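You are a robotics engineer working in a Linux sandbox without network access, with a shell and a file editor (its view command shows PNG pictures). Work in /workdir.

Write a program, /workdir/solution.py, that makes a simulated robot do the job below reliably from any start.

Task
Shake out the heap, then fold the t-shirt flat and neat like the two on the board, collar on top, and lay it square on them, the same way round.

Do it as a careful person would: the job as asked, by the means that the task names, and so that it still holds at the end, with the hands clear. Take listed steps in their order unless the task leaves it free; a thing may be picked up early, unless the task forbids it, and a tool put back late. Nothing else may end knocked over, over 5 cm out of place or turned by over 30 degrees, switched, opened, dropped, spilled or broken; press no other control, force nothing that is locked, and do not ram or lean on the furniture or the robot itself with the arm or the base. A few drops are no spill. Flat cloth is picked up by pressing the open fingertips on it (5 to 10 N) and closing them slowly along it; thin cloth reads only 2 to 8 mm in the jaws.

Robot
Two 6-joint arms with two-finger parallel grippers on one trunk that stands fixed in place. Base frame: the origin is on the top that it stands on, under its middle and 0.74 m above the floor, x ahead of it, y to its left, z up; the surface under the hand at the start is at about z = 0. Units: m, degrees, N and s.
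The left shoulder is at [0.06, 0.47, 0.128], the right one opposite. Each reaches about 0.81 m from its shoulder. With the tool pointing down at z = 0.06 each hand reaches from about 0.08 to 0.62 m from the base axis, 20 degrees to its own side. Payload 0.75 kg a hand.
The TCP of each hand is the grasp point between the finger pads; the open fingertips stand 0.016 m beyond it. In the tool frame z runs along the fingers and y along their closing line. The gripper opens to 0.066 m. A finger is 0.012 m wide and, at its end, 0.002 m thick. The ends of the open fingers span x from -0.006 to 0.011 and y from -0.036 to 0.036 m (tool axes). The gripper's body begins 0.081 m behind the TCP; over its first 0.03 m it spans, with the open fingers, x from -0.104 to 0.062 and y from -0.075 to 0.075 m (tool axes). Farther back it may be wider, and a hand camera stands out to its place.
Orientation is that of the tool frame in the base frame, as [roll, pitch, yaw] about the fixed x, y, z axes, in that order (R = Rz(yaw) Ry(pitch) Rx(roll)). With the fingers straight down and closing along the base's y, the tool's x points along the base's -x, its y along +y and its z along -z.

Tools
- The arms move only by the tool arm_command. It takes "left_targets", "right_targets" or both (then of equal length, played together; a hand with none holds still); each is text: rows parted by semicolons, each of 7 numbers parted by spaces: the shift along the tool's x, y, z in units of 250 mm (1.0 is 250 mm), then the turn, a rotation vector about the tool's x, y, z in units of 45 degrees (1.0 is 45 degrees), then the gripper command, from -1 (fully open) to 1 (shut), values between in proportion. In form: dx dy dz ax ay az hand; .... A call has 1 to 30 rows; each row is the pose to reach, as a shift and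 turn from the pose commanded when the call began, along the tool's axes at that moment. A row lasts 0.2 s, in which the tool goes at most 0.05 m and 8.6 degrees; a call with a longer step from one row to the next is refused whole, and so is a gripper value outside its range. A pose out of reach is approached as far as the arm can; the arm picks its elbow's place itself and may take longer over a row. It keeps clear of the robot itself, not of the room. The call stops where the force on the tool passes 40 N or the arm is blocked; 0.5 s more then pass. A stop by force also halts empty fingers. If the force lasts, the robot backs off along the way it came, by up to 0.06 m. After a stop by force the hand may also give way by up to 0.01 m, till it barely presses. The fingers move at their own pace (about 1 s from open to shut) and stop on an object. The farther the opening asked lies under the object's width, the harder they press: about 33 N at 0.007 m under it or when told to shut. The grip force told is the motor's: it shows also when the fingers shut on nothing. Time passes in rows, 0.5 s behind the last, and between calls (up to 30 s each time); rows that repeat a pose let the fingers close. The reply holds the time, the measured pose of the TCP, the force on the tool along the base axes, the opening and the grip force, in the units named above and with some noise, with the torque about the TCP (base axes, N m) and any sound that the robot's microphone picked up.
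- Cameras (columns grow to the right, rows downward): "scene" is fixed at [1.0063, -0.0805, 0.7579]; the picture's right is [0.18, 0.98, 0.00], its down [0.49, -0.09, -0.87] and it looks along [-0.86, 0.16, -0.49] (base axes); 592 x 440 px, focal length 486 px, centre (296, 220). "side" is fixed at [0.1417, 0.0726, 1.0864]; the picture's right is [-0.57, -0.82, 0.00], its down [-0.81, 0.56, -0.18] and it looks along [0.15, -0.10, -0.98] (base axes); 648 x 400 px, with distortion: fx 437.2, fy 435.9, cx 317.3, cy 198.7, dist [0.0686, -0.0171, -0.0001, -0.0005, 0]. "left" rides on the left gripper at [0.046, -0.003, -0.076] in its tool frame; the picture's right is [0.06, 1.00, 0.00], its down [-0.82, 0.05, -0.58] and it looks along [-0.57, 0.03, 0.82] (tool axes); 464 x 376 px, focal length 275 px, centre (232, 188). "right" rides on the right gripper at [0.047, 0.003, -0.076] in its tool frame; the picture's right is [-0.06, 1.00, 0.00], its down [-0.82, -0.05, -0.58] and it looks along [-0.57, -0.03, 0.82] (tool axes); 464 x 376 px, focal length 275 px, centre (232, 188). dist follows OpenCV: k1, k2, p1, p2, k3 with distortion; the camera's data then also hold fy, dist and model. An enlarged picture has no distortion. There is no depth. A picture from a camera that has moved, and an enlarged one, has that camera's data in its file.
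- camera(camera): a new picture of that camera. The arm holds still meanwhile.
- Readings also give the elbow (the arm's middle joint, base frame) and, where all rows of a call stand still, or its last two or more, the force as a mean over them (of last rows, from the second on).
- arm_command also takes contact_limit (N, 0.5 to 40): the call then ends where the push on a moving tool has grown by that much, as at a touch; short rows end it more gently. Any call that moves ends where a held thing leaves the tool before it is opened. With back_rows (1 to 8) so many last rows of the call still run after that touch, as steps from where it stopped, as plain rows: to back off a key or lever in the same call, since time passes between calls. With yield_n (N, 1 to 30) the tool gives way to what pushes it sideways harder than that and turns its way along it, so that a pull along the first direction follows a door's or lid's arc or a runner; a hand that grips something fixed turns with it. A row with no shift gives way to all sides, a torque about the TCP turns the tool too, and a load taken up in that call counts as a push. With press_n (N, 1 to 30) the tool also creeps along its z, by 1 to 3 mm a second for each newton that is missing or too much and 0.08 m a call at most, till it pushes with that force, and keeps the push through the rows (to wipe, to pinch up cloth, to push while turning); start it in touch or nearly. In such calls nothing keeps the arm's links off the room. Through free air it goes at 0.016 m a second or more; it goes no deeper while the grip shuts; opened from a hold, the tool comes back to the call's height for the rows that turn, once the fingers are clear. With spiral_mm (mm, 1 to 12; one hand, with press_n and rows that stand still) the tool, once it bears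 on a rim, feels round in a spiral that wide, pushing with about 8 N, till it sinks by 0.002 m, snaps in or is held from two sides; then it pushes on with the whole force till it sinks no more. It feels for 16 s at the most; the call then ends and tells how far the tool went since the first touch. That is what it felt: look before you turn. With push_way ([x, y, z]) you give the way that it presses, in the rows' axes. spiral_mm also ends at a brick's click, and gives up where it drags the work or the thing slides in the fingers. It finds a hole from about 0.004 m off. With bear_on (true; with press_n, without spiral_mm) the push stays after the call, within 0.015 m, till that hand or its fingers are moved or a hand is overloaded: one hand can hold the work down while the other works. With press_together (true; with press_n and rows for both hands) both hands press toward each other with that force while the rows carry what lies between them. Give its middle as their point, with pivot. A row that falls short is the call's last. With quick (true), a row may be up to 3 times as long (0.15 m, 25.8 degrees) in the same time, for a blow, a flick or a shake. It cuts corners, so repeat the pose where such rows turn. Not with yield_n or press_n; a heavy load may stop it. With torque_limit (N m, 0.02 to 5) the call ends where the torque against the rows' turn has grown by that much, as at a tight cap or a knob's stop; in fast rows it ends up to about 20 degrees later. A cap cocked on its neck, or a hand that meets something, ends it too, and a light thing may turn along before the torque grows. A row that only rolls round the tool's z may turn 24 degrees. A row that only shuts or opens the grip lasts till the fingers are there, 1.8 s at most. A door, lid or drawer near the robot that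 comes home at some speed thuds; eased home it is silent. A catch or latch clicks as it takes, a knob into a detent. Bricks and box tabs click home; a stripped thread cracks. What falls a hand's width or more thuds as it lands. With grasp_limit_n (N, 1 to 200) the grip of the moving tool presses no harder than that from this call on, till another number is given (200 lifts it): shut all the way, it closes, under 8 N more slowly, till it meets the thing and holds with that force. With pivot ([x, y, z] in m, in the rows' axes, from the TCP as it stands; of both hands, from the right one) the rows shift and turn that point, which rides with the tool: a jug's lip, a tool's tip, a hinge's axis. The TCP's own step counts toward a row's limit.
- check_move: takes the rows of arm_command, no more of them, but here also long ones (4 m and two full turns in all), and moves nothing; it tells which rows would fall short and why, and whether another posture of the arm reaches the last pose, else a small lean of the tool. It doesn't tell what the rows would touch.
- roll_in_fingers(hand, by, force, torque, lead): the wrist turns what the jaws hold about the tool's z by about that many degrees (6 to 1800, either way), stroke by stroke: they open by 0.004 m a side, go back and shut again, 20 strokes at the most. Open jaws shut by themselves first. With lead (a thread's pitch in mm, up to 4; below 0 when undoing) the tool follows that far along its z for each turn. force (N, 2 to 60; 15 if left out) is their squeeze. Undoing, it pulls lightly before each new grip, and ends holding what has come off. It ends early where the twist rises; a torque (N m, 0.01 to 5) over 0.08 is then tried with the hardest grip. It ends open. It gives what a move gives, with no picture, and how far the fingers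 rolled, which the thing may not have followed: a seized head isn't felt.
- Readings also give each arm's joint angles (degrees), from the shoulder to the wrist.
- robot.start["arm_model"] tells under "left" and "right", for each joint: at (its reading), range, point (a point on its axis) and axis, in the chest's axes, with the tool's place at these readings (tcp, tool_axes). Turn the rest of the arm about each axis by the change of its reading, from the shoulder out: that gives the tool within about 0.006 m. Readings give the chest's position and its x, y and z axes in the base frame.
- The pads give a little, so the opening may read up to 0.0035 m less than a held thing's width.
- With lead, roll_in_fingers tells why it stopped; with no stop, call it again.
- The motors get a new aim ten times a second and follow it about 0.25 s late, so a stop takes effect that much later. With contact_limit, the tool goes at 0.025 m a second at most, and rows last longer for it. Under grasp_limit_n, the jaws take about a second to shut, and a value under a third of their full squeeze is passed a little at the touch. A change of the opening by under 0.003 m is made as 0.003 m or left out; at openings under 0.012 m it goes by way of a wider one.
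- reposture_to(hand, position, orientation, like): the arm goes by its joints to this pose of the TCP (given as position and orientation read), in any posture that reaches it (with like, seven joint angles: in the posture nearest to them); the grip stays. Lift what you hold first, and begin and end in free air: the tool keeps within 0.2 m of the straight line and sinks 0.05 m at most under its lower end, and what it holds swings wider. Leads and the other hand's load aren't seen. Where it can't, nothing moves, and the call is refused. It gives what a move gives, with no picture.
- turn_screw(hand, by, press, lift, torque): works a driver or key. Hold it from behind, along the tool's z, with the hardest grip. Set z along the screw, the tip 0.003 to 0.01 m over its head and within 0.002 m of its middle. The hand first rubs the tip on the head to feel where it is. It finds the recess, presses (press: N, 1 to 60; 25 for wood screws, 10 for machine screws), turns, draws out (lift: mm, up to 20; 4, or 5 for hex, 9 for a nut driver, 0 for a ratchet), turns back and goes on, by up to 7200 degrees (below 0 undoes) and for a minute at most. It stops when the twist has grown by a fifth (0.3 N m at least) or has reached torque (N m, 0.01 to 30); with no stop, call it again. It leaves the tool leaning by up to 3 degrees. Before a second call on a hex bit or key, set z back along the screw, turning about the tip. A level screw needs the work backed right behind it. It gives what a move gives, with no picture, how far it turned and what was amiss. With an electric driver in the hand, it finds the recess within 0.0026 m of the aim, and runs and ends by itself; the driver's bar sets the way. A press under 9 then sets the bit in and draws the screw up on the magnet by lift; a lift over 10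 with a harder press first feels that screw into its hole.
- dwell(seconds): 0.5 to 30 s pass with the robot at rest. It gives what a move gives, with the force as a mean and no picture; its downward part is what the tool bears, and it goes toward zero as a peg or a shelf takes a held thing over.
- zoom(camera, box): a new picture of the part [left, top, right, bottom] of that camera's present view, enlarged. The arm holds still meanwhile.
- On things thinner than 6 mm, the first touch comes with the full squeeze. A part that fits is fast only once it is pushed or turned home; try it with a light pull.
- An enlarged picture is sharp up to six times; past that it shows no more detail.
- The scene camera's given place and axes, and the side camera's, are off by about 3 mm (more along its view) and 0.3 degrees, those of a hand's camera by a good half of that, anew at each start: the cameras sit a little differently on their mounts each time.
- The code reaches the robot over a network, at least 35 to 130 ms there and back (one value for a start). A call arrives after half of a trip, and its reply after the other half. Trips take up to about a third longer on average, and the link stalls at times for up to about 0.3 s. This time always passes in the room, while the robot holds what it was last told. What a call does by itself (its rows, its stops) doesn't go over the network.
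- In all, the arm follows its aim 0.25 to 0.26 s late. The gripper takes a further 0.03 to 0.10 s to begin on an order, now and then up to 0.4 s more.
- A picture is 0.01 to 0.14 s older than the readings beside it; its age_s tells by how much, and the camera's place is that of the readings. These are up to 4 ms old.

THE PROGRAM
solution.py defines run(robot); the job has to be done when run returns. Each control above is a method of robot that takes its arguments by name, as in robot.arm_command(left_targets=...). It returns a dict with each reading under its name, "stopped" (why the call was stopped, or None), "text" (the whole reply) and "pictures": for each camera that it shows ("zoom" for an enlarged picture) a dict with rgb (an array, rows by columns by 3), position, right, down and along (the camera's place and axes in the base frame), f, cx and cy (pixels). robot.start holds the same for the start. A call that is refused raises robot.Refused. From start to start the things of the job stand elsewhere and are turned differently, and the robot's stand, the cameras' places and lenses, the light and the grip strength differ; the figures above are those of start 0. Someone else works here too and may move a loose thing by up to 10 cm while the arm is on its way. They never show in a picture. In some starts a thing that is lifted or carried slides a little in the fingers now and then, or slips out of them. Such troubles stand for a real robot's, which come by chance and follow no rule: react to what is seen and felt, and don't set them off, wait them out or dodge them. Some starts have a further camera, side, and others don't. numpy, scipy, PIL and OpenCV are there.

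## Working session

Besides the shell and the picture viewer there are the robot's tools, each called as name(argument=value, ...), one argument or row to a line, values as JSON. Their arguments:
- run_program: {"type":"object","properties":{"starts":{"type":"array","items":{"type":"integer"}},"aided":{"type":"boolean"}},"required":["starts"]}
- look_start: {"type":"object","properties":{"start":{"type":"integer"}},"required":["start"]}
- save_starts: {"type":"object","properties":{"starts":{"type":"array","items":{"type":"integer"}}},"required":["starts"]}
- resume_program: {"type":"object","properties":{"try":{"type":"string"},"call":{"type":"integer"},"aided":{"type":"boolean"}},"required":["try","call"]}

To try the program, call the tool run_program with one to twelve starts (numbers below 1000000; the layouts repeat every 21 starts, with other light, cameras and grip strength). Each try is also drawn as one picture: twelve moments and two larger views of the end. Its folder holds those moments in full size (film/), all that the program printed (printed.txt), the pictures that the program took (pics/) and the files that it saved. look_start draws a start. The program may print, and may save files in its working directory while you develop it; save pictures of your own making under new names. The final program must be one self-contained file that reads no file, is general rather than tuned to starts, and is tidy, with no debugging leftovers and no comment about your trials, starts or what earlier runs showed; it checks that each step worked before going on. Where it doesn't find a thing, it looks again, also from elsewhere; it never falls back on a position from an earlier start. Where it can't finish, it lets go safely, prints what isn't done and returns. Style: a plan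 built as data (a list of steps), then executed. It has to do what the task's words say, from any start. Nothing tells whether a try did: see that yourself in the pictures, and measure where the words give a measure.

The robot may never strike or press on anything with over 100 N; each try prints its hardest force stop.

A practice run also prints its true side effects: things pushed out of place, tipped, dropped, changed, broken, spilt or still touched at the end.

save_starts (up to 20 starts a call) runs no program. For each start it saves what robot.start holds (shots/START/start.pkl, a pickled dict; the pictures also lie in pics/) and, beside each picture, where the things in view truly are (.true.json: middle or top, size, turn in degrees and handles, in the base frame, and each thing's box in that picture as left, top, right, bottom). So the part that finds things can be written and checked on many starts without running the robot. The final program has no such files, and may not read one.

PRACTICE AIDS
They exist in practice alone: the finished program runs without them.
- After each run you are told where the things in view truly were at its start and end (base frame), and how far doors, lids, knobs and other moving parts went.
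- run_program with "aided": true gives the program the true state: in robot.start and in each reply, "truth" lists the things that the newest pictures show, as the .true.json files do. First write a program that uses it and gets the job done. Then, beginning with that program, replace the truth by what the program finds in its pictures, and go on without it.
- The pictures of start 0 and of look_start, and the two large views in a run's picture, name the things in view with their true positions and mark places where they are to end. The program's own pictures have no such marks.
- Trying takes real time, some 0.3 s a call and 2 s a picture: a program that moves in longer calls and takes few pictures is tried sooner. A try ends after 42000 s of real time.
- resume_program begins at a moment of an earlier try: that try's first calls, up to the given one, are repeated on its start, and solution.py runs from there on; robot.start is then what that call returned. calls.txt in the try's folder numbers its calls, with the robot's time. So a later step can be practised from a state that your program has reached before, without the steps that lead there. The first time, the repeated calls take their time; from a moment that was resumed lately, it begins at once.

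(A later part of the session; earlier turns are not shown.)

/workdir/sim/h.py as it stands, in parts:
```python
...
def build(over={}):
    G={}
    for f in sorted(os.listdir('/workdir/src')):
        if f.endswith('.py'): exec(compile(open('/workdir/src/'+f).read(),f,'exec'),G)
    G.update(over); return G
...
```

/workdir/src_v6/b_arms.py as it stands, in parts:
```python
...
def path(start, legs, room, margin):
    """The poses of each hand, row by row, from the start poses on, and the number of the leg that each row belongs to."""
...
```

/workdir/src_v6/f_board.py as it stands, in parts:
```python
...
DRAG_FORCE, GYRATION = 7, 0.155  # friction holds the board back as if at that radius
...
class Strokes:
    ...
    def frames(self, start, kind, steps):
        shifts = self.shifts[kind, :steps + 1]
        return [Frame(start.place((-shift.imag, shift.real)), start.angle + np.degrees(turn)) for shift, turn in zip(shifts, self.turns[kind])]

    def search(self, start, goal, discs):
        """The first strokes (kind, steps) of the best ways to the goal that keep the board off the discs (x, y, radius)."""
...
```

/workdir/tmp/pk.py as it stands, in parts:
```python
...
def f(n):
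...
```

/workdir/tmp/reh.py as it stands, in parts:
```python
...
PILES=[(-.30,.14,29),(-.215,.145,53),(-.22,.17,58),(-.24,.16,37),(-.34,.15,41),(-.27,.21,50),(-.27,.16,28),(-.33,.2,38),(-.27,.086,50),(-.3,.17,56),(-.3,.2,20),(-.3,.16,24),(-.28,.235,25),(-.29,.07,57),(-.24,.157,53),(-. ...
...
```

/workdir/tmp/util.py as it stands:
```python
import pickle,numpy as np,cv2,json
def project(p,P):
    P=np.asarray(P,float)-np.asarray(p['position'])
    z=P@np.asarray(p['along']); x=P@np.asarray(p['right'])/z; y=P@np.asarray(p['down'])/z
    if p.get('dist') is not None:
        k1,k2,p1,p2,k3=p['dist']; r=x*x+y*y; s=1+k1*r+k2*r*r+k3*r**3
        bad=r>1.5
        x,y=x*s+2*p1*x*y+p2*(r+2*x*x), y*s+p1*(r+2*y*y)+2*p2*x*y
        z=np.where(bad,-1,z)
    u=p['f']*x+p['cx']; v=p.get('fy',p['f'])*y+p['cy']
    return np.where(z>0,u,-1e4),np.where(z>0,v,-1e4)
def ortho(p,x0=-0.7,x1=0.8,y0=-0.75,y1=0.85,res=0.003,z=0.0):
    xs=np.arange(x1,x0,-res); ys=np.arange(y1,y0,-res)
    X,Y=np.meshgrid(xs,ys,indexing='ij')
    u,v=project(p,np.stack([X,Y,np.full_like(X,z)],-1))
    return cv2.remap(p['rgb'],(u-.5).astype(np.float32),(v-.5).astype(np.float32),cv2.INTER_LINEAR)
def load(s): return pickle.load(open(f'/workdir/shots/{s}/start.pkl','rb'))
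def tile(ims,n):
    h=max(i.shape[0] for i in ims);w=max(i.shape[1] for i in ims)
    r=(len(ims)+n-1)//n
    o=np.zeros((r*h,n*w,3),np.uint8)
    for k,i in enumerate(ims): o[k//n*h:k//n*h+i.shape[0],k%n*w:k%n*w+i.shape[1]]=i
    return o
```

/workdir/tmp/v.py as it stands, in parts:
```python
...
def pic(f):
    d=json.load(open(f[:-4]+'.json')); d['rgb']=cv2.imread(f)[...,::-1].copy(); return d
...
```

View /workdir/tmp/o.png

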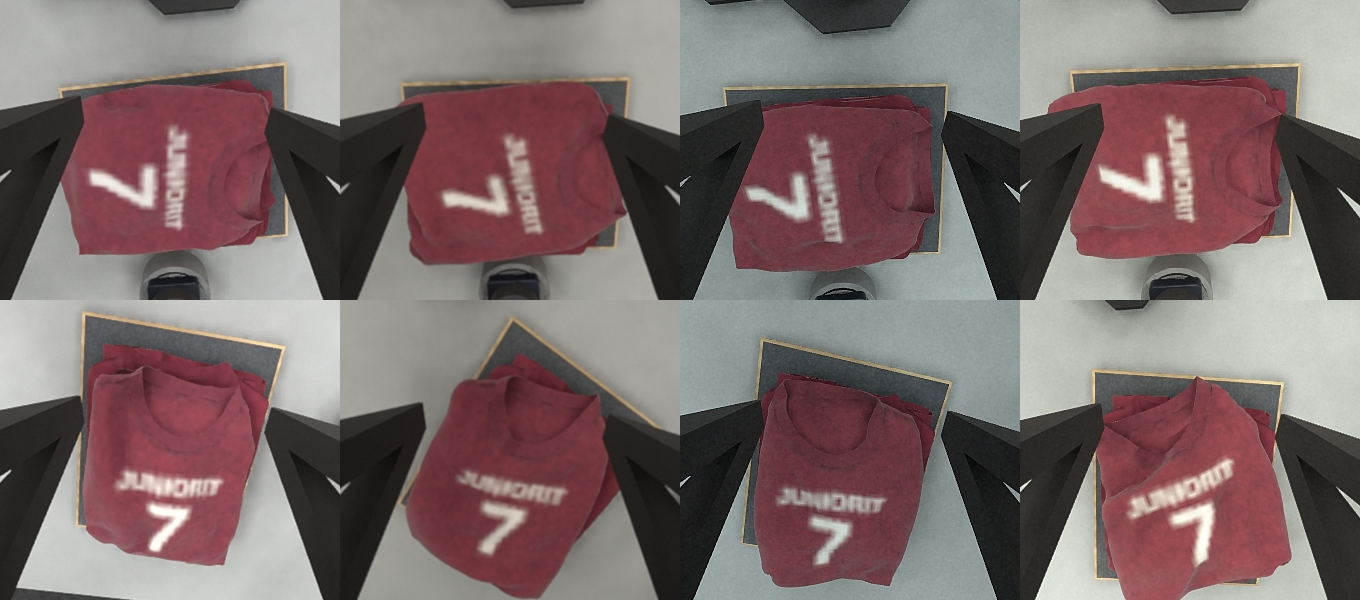

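```bash
cd /workdir/tmp; cat > pf.py <<'E'
"""pf.py RUN lanes: pile-fit error against the true board, in the board's frame, before | after the shirt is on it"""
import sys,re,numpy as np
for s in sys.argv[2:]:
    o=[]
    for l in open(f'/workdir/runs/{sys.argv[1]}_start{s}/log.txt'):
        if 'JUDGE' in l: o.append('| J')
        m=re.search(r'PILE n=\d+ \[.*?\] (\S+) (.*)',l)
        if m:
            a=np.radians(float(m[1])); A=np.array([[np.sin(a),-np.cos(a)],[np.cos(a),np.sin(a)]])
            P=re.findall(r'\| (\w) (\[.*?\]) (\S+)',m[2])
            if P: k,d,da=P[-1]; d=A@eval(d); o.append(f'{k}({d[0]:.0f},{d[1]:.0f},{da})')
            else: o.append('-')
    print(s,*o)
E
python pf.py 019 65 67 69 70 77 78 80 81; python pf.py 018 40 41 42 43 45; grep -h START ../runs/019_start65/log.txt | cut -c1-260; sed -n 1,60p reh.py
```

```text
65 s(0,0,-2) | J s(5,-3,-2) s(-1,-4,2)
67 | J s(7,-22,6) s(10,-30,14) s(2,-15,13)
69 | J
70 | J | J
77 | J
78 s(6,-4,-2) | J
80 | J
81 | J | J
40 | J
41 | J
42 | J
43
45 | J | J | J | J | J | J | J | J
START {'name': 'junior t-shirt', 'centre': [0.027, -0.199, 0.035], 'corners': [[0.078, -0.29, 0.006], [0.143, -0.176, 0.01], [-0.005, -0.112, 0.01], [-0.097, -0.228, 0.004]], 'top_z': 0.127, 'own_corners': [[-0.033, -0.253, 0.002], [0.008, -0.186, 0.001], [0.1
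START {'name': 'shirt tub', 'centre': [0.463, -0.283, 0.045], 'size': [0.31, 0.235, 0.09], 'yaw': 43.0, 'tilt': 0, 'foot_top_z': [0.0, 0.09]}
"""rehearse all motions of fold stage without cloth"""
import sys,pickle,time,traceback,os; os.environ['OPENBLAS_NUM_THREADS']='1'; sys.path[:0]=['/workdir/sim']
from h import build
import numpy as np
PILES=[(-.30,.14,29),(-.215,.145,53),(-.22,.17,58),(-.24,.16,37),(-.34,.15,41),(-.27,.21,50),(-.27,.16,28),(-.33,.2,38),(-.27,.086,50),(-.3,.17,56),(-.3,.2,20),(-.3,.16,24),(-.28,.235,25),(-.29,.07,57),(-.24,.157,53),(-.2,.1,50),(-.27,.22,73),(-.34,.19,55),(-.255,.23,48),(-.33,.17,48),(-.31,.22,18)]
MODE=os.environ.get('MODE','cloth board'); NOISE=float(os.environ.get('NOISE',1))
class Rob:
    def __init__(s,n): s.start=pickle.load(open(f"/workdir/shots/{n}/start.pkl",'rb'))
    def camera(s,camera): return s.start
def one(n):
    G=build(eval(os.environ.get('OVER','{}'))); out=[]; globals().update({k:G[k] for k in('Frame','HANDS','Trouble')})
    job=G['Job'](Rob(n)); A=job.arms; job.hands.park=lambda *a:0; job.survey(); del job.hands.park; S=job.sites; worst=[9,'']; room0=A.room; rows_n=[0]
    def send(rows,options):
        allr={h:rows.get(h,np.tile(A.aim[h],(len(next(iter(rows.values()))),1))) for h in HANDS}; rows_n[0]+=len(allr['left'])+1.5
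        for nm,g in [(h,G['clearance'](h,rows[h],A.room)) for h in rows]+[('gap',G['gap_between'](allr))]:
            if g.min()<worst[0]: p=allr.get(nm,allr['left'])[g.argmin()]; worst[:]=g.min(),f"{nm[0]}:{[f.name for f in traceback.extract_stack()[-4:-2]]}{p[:3].round(2)}{p[3:6].round().astype(int)}".replace("'",'')
        for h,p in rows.items(): A.aim[h]=p[-1].copy()
        return True
    A.send=send; A.measured=lambda h:A.aim[h]; A.holds=lambda h:A.aim[h][6]==0; job.eyes.has_moved=lambda *a:False; job.eyes.look=lambda *a:type('V',(),{'cloth':0})
    job.view=None; ch=job.hands.cheapest; why=['']
    def ch2(o):
        try: return ch(o)
        except Trouble:
            why[0]=' '.join(f"{h[0]}{p[0,:3].round(2)} {G['clearance'](h,p,A.room).max()*1000:.0f}/{G['clearance'](h,p,[]).max()*1000:.0f} r{abs(p[:,5]).min():.0f}" for h,(p,c) in o.items()); raise
    job.hands.cheapest=ch2
    rg=np.random.RandomState(n); x,y,a=PILES[n%21]; B=job.board; strokes=[0]
    def locate(e,m=0): job.eyes.note_pile(Frame(e.origin+rg.normal(0,.005,2)*NOISE,e.angle+rg.normal(0,2)*NOISE)); strokes[0]+=1; job.hands.park()
    B.locate=locate; B.find=lambda:job.eyes.note_pile(Frame((x,y),a)); job.inspect=lambda:0
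    class Sh(Frame):
        def __init__(s,f,up=True):
            super().__init__(f.origin+rg.normal(0,.008,2)*NOISE,f.angle+rg.normal(0,3)*NOISE); s.face_up=up
            s.marks=s.place([(u,t) for u in np.arange(-.06,.061,.004) for t in (.115,.121,.127)]+[(u,t) for u in (-.01,0,.01) for t in np.arange(.033,.1,.004)])
        def side_grips(s,side,inboard): return s.place((G['SIDE_GRIPS']+[(0,0),(-inboard,.3*inboard)])*(side,1))
    G['borders']=lambda v,f,axis,l:np.array([[-.168]*len(l),[.168]*len(l)] if axis==0 else [[-.24]*len(l),[.21]*len(l)])
    G['span_hem']=lambda *a:True
    def stage(name,fn):
        worst[:]=9,''; rows_n[0]=0; strokes[0]=0
        try: fn(); job.hands.park(); out.append(f'{name} {worst[0]*1000:.0f}'+(worst[1] if worst[0]<0 else '')+(f' x{strokes[0]}' if strokes[0] else ''))
        except Trouble as e:
            w='/'.join([f.name for f in traceback.extract_tb(e.__traceback__)][2:5]); out.append(f'FAIL {name} {str(e)[-9:]} {w} {why[0]}'); A.aim.update({h:G['PARK'][h].copy() for h in HANDS})
    f=job.berth; hem=Frame(job.runway.place((0,.226)),job.runway.angle)
    def side(f,up):
        job.shirt=Sh(f,up); ok=[]
        for sd,ib in [(a,b) for a in (-1,1) for b in (0,.04,.08)]:
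            try: job.laid=[]; ok.append(job.by_side(sd,ib))
            except Trouble: pass
        if not ok: raise Trouble('no side')
        c,poses,how=min(ok,key=lambda p:p[0]); out.append(f'{len(ok)}{how[0][0]}{how[2]:.3f}'); job.hands.pinch(poses,None); job.lay(*how)
    def hemlay():
        F=S.landing(.42); T=G['Tip']; e=((.2,0),(0,.2)); tips=[T(F.place((s,.28)),-F.axes[1],.5,e) for s in(-.15,.15)]
        c,poses,how=job.by_corners(*tips); job.hands.pinch(poses,None); job.lay(*how)
    def mid(f):
        job.laid=['hem']; job.view=type('V',(),{'marks':np.ones(700)}); job.shirt=Sh(f); job.find_shirt=lambda:0; job.fold_across()
    job.hands.park()
    if 'lays' in MODE:
        stage('H',hemlay); stage('Hup',lambda:side(hem,True)); stage('Hdn',lambda:side(hem,False)); stage('Bup',lambda:side(f,True)); stage('Bdn',lambda:side(f,False)); stage('HX',lambda:mid(hem))
    job.length=.24; job.measure_piece=lambda:0; job.piece=job.pocket
    if 'cloth' in MODE: stage('X',lambda:mid(f))
    job.view=type('V',(),{'cloth':G['painted'](job.pocket.place([(-.168,0),(.168,0),(.168,.08),(.212,.055),(.265,.155),(.05,.24),(-.265,.155)]))})
    if 'board' in MODE: stage('fetch',job.fetch)
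```

```bash
cd /workdir/tmp; cat > pf.py <<'E'
"""pf.py RUN lanes: pile-fit error against the true board (and shirts' offsets on it), in the board's frame, at each portrait"""
import sys,re,numpy as np
for s in sys.argv[2:]:
    o=[]; now=[]
    for l in open(f'/workdir/runs/{sys.argv[1]}_start{s}/log.txt').read().splitlines()+['']:
        m=re.search(r'PILE n=\d+ (\[.*?\]) (\S+)',l)
        if l.startswith('  NOW'): now.append(eval(l[6:])); continue
        b=[t for t in now if 'board' in t['name']]
        if b:
            b=b[0]; a=np.radians(b['yaw']+90); A=np.array([[np.sin(a),-np.cos(a)],[np.cos(a),np.sin(a)]]); f=lambda p:'%.0f,%.0f'%tuple(A@(np.array(p[:2])-b['centre'][:2])*1000)
            o.append(f"[x{b['centre'][0]:.2f} fit {f(P[0])},{P[1]-b['yaw']-90:.0f} sh "+' '.join(f(t['centre']) for t in now if 'folded' in t['name'])+']')
        now=[]
        if m: P=eval(m[1]),float(m[2])
    print(s,*o)
E
python pf.py 019 65 67 69 70 77 78 80 81; python pf.py 018 40 41 42; grep -h NOW ../runs/019_start65/log.txt | tail -4| cut -c1-300; sed -n 60,80p reh.py
```

```text
65 [x0.02 fit -5,-7,-2 sh 0,0 -2,-3] [x-0.23 fit -1,-4,2 sh 2,-1 -1,-4] [x-0.23 fit -1,-4,2 sh 2,-1 -1,-4]
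67 [x0.00 fit -6,3,-0 sh -0,1 -3,-2] [x-0.34 fit 5,-15,13 sh 2,0 -1,-2] [x-0.34 fit 5,-15,13 sh 2,0 -1,-2]
69 [x0.01 fit 1,-2,1 sh 2,1 -2,-3] [x-0.19 fit -4,-12,-0 sh 2,-1 -2,-4] [x-0.19 fit -4,-12,-0 sh 2,-1 -2,-4]
70 [x0.01 fit -2,1,-1 sh 2,1 -3,-2] [x0.02 fit -2,1,-1 sh 2,0 -3,-2] [x-0.30 fit 10,7,-2 sh 3,-1 -2,-4] [x-0.30 fit 10,7,-2 sh 3,-1 -2,-4]
77 [x0.02 fit -5,-3,-3 sh -2,3 -4,0] [x-0.23 fit 0,-36,-0 sh -3,2 -5,-0] [x-0.23 fit 0,-36,-0 sh -3,2 -5,-0]
78 [x-0.00 fit 2,6,-2 sh 6,2 1,0] [x-0.24 fit 13,4,-4 sh 6,0 1,-1] [x-0.24 fit 13,4,-4 sh 6,0 1,-1]
80 [x0.00 fit -1,3,-1 sh 0,0 -3,-3] [x-0.36 fit 9,-6,-2 sh 1,-2 -2,-4] [x-0.36 fit 9,-6,-2 sh 1,-2 -2,-4]
81 [x0.02 fit 1,0,-2 sh 1,3 -3,-1] [x0.03 fit 0,0,-3 sh 2,2 -2,-1] [x-0.25 fit 6,1,5 sh 2,-1 -2,-3] [x-0.25 fit 6,1,5 sh 2,-1 -2,-3]
40 [x-0.01 fit -5,12,-0 sh 1,-1 -2,-3] [x-0.32 fit 19,-1,-1 sh 2,-3 -1,-6] [x-0.32 fit 19,-1,-1 sh 2,-3 -1,-6]
41 [x0.01 fit 5,-3,-1 sh 2,-1 -3,-3] [x-0.28 fit 13,-12,6 sh 5,-1 -1,-3] [x-0.28 fit 13,-12,6 sh 5,-1 -1,-3]
42 [x0.04 fit 1,-11,1 sh 1,2 -2,-2] [x-0.26 fit 12,-54,-5 sh 2,0 -1,-3] [x-0.26 fit 12,-54,-5 sh 2,0 -1,-3]
  NOW {'name': 'folded junior t-shirt', 'centre': [-0.225, 0.152, 0.04], 'size': [0.215, 0.244, 0.021], 'yaw': -46.0, 'tilt': 0, 'foot_top_z': [0.03, 0.05]}
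  NOW {'name': 'folded junior t-shirt', 'centre': [-0.23, 0.152, 0.019], 'size': [0.215, 0.244, 0.021], 'yaw': -46.0, 'tilt': 0, 'foot_top_z': [0.009, 0.03]}
  NOW {'name': 'shirt board', 'centre': [-0.226, 0.154, 0.005], 'size': [0.24, 0.29, 0.009], 'yaw': -46.0, 'tilt': 0, 'foot_top_z': [0.0, 0.009]}
  NOW {'name': 'shirt tub', 'centre': [0.463, -0.283, 0.045], 'size': [0.31, 0.235, 0.09], 'yaw': 43.0, 'tilt': 0, 'foot_top_z': [0.0, 0.09]}
    if 'board' in MODE: stage('fetch',job.fetch)
    else: B.home=Frame((x,y),a); job.eyes.note_pile(Frame(G['BAY'].origin+rg.uniform(-.014,.014,2)*NOISE,G['BAY'].angle+rg.uniform(-8,8)*NOISE))
    if 'cloth' in MODE: stage('Z',lambda:(job.fold_sides(),A.move(*job.hands.release(['left']),G['leg']({'left':G['LOOKOUT']},.5,swing=True)),out.append(str((A.aim['left']-G['LOOKOUT']).round()[3:6]))))
    if 'board' in MODE: stage('back',job.put_back); out.append(f'{(job.eyes.pile.origin-B.home.origin).round(3)} {job.eyes.pile.angle-B.home.angle:.0f}')
    return f'{n} '+' | '.join(out)
if __name__=='__main__':
    from multiprocessing import Pool
    with Pool(2) as p: print('\n'.join(p.map(one,[int(a) for a in sys.argv[1:]] or range(21),1)))
```

```bash
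cd /workdir/tmp; cat ../sim/h.py | head -30; grep -n "def " res.py util.py | head -30; ls -d ../runs/0{09,10,11,12,13,14,15,16,17,18,19}_start* | sed 's/.*runs\///' | tr '\n' ' '; ls ../runs/01[4-9]*/my*left.png | wc -l
```

```text
"""stand-in harness: python h.py FIRST LAST flat|heap|strip start:seed ... [K=V ...]"""
import sys,os,time,traceback,pickle
os.environ['OPENBLAS_NUM_THREADS']='1'
sys.path[:0]=['/workdir/sim','/workdir/tmp']
import numpy as np,cv2
cv2.setNumThreads(1)
from fake import Fake
from util import tile
def build(over={}):
    G={}
    for f in sorted(os.listdir('/workdir/src')):
        if f.endswith('.py'): exec(compile(open('/workdir/src/'+f).read(),f,'exec'),G)
    G.update(over); return G
def play(start,seed,state,first,last,over={},cl={},film=False):
    G=build(over); par=dict(bend=.008,comp=.12,shear=1.); par.update(cl)
    r=Fake(start,seed,None,film=film,**par); job=G['Job'](r); ims=[]; log=[]
    def snap(tag,c=(.13,.1),w=.8):
        a=r.top(c,w,over.get('PX',200)).copy(); cv2.putText(a,f'{start}:{seed} {tag} {r.t:.0f}',(2,11),0,.38,(255,255,0),1); ims.append(a)
    req=G['require']
    def soft(c,m):
        if not c and sys._getframe(1).f_code.co_name in('measure_piece','inspect') and not over.get('STRICT'): log.append('!'+m)
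        else: req(c,m)
    G['require']=soft
    co=G['cheapest_of']
    def co2(plan,choices,*m):
        why=[]
        def p2(*c):
            try: o=plan(*c); why.append(round(float(o[0]),1)); return o
            except G['Trouble'] as e: why.append(str(e)[-14:]); raise
        try: return co(p2,choices,*m)
res.py:4:def events(run):
res.py:13:def piles(run):
res.py:15:def inframe(f,o,ang,z,px=300,w=.36):
util.py:2:def project(p,P):
util.py:12:def ortho(p,x0=-0.7,x1=0.8,y0=-0.75,y1=0.85,res=0.003,z=0.0):
util.py:17:def load(s): return pickle.load(open(f'/workdir/shots/{s}/start.pkl','rb'))
util.py:18:def tile(ims,n):
009_start1 009_start3 009_start6 010_start1 010_start2 010_start3 010_start6 011_start0 011_start1 011_start13 011_start15 011_start16 011_start18 011_start2 011_start20 011_start3 011_start4 011_start5 011_start8 012_start0 012_start1 012_start13 012_start15 012_start16 012_start18 012_start2 012_start20 012_start3 012_start4 012_start5 012_start8 013_start0 013_start1 013_start10 013_start12 013_start13 013_start18 013_start19 013_start2 013_start3 013_start4 013_start5 013_start7 014_start0 014_start1 014_start12 014_start15 014_start16 014_start17 014_start18 014_start2 014_start4 014_start5 014_start7 014_start8 015_start1 015_start10 015_start15 015_start16 015_start18 015_start19 015_start2 015_start7 016_start21 016_start22 016_start23 016_start25 016_start26 016_start27 016_start28 016_start29 016_start31 016_start33 016_start36 016_start39 018_start18 018_start40 018_start41 018_start42 018_start43 018_start45 018_start47 018_start51 018_start52 018_start54 018_start55 018_start58 019_start65 019_start67 019_start69 019_start70 019_start71 019_start72 019_start74 019_start75 019_start77 019_start78 019_start80 019_start81 480ls: cannot access '../runs/017_start*':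 No such file or directory
```

```bash
cd /workdir/tmp; sed -n 1,22p res.py; grep -n "def pic\|def calls" *.py | head; cat > tan.py <<'E'
from res import *
sys.path[:0]=['/workdir/sim']
from h import build
import glob
G=build(); ims=[]
rg=np.random.RandomState(int(sys.argv[1])); F=sorted(glob.glob('/workdir/runs/01[3-9]*/my*left.png')); runs=sorted({os.path.dirname(f) for f in F})
for r in rg.choice(runs,12,replace=False):
    f=rg.choice([f for f in F if f.startswith(r+'/')]); P=pic(f); S=G['Sight'](P,.009,[])
    a=S.tint[...,0]-S.tint[...,1]; b=S.tint[...,1]-S.tint[...,2]
    m=S.seen&(b>.12)&(a>0)&(a<1.6*b)&(S.light>-.9)
    im=np.dstack([np.clip(S.light*60+160,0,255)]*3).astype(np.uint8)*S.seen[...,None]; im[S.seen&(a>.4)]=(120,40,40); im[m]=(0,255,0)
    ij=np.argwhere(m); c=np.median(ij,0).astype(int).clip(90,389) if len(ij) else (150,280)
    ims.append(cv2.resize(im[c[0]-90:c[0]+90,c[1]-90:c[1]+90],(240,240))); print(f[14:],m.sum(),np.median(a[m]).round(2),np.percentile(b[m],(50,90)).round(2),np.median(S.light[m]).round(2))
cv2.imwrite('o.png',tile(ims,6)[...,::-1])
E
python tan.py 1
```

```text
"""res.py RUN lanes : result pictures in the pile's true frame (collar up), outline of the pile and +-2.5cm"""
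from v import *
import ast
def events(run):
    L=open(f'/workdir/runs/{run}/log.txt').read().splitlines(); n=0; out=[]; cur=None
    for l in L:
        m=re.match(r'\[(\d+) ',l)
        if m: n=int(m[1]); cur=None
        if l.startswith('  NOW'):
            if cur is None: cur=[]; out.append((n,cur))
            cur.append(ast.literal_eval(l[6:]))
    return out
def piles(run):
    return [(int(m[1]),np.array(eval(m[2])),float(m[3])) for m in re.finditer(r'PILE n=(\d+) (\[.*?\]) (-?[\d.]+)',open(f'/workdir/runs/{run}/log.txt').read())]
def inframe(f,o,ang,z,px=300,w=.36):
    p=pic(f); a=np.radians(ang); T=np.array([np.cos(a),np.sin(a)]); S=np.array([T[1],-T[0]])
    g=(np.arange(px)+.5)/px*w-w/2; s,t=np.meshgrid(g,-g); P=o+s[...,None]*S+t[...,None]*T
    u,v=project(p,np.concatenate([P,np.full((px,px,1),z)],-1).reshape(-1,3))
    im=cv2.remap(p['rgb'],(u-.5).reshape(px,px).astype('f4'),(v-.5).reshape(px,px).astype('f4'),cv2.INTER_CUBIC)
    return (255*(im/255.)**.8).astype('u1'),lambda q:(int(round(px/2+(np.array(q[:2])-o)@S/w*px)),int(round(px/2-(np.array(q[:2])-o)@T/w*px))),(S,T)
if __name__=='__main__':
    ims=[]; px=int(os.environ.get('PX',300))
gl.py:5:def pic(f):
rv.py:4:def pic(f):
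rv.py:6:def calls(run):
v.py:4:def pic(f):
v.py:6:def calls(run):
019_start67/my224_left.png 204 0.1 [0.15 0.17] -0.21
013_start10/my018_left.png 395 0.11 [0.15 0.19] -0.27
016_start26/my209_left.png 163 0.11 [0.15 0.16] -0.37
018_start55/my168_left.png 403 0.12 [0.15 0.2 ] -0.3
016_start39/my155_left.png 244 0.11 [0.14 0.16] -0.22
016_start23/my181_left.png 295 0.12 [0.15 0.19] -0.23
016_start31/my093_left.png 322 0.11 [0.14 0.19] -0.27
014_start2/my016_left.png 233 0.11 [0.2  0.26] -0.32
014_start5/my069_left.png 314 0.11 [0.15 0.2 ] -0.27
019_start71/my424_left.png 255 0.1 [0.14 0.16] -0.26
018_start45/my149_left.png 271 0.09 [0.13 0.17] -0.27
013_start12/my018_left.png 387 0.11 [0.14 0.2 ] -0.28
```

View /workdir/tmp/o.png

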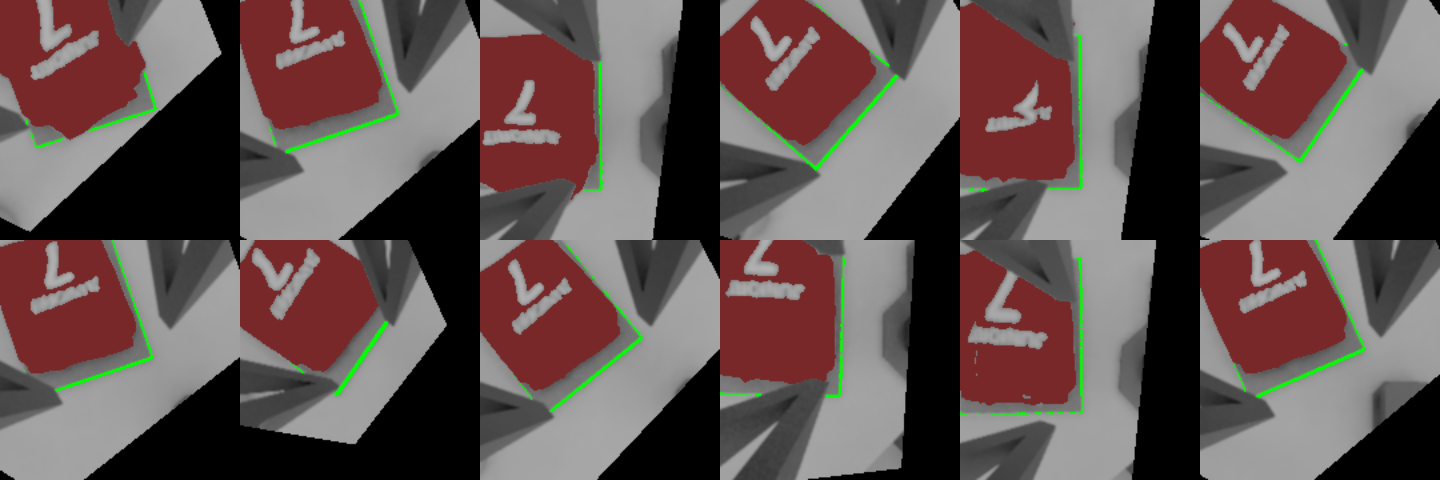

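```bash
cd /workdir; cp -r src src_v7 2>/dev/null; rm -rf src_v7
cd tmp; cat > rimplan.py <<'E'
import sys,os; os.environ['OPENBLAS_NUM_THREADS']='1'; sys.path[:0]=['/workdir/sim']
from h import build
from reh import PILES
import numpy as np
RHO=float(os.environ.get('RHO',.2)); H=eval(os.environ.get('H','[(s,.134) for s in (-.1,-.05,0,.05,.1)]'))
def one(n):
    G=build(dict(GYRATION=RHO)); F=G['Frame']; lat=G['lattice']; G['lattice']=lambda *a:np.array(H); S=G['Strokes'](); G['lattice']=lat
    discs=[(0,0,.054),(.06,.47,.118)]; x,y,a=PILES[n]; out=[]
    for p,goal,sh,tu in ((F((x,y),a),G['BAY'],.018,8),(G['BAY'],F((x,y),a),.025,15)):
        o=[]
        for k in range(12):
            if np.linalg.norm(p.origin-goal.origin)<sh and abs(p.angle-goal.angle)<tu: break
            kind,steps=S.search(p,goal,discs)[0]; p=S.frames(p,kind,steps)[-1]; o.append(f'{-S.hitches[kind].imag*100:.0f}/{S.ways[kind]:.0f}x{steps}')
        out.append(f'{len(o)} '+(' '.join(o) if goal is not G['BAY'] else ''))
    return f'{n} {a} '+' | '.join(out)
if __name__=='__main__':
    from multiprocessing import Pool
    with Pool(2) as p: print('\n'.join(p.map(one,range(21),1)))
E
time python rimplan.py
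```

```text
0 29 3  | 3 -5/165x12 -5/165x4 -10/165x9
1 53 6  | 5 -5/165x13 -5/180x12 10/0x12 -10/165x7 10/30x4
2 58 5  | 5 -5/165x13 -5/165x13 10/0x12 -10/165x7 10/15x3
3 37 4  | 4 -10/165x2 -5/165x13 -10/180x9 10/30x6
4 41 3  | 3 -5/165x12 -5/165x5 -10/150x13
5 50 4  | 4 -5/165x12 -5/135x6 -10/150x11 10/0x4
6 28 3  | 3 -5/150x5 -5/165x13 -10/165x5
7 38 3  | 3 -5/165x9 -5/150x13 -5/135x6
8 50 4  | 5 -5/150x6 -5/165x12 -10/180x12 10/0x8 -10/180x4
9 56 4  | 4 -5/165x9 -5/135x12 -10/165x13 10/0x4
10 20 3  | 2 -5/165x13 -0/150x10
11 24 3  | 2 -5/165x13 -5/165x11
12 25 3  | 2 -5/165x11 -0/135x12
13 57 4  | 5 -5/165x7 -5/150x13 -10/195x13 10/15x10 -10/180x5
14 53 5  | 4 -5/165x13 -5/165x13 10/345x12 -10/135x9
15 50 6  | 5 -5/165x10 10/0x7 -5/165x10 -10/165x10 10/345x4
16 73 5  | 5 -5/165x12 -5/150x12 10/15x10 -10/150x11 10/15x3
17 55 4  | 3 -5/165x9 -5/135x13 -10/150x11
18 48 4  | 3 -5/165x13 -5/165x12 10/30x10
19 48 4  | 3 -5/165x13 -5/120x10 -10/165x10
20 18 3  | 3 -5/165x13 5/135x7 -0/165x4
real	0m22.856s
user	0m42.219s
sys	0m2.177s
```

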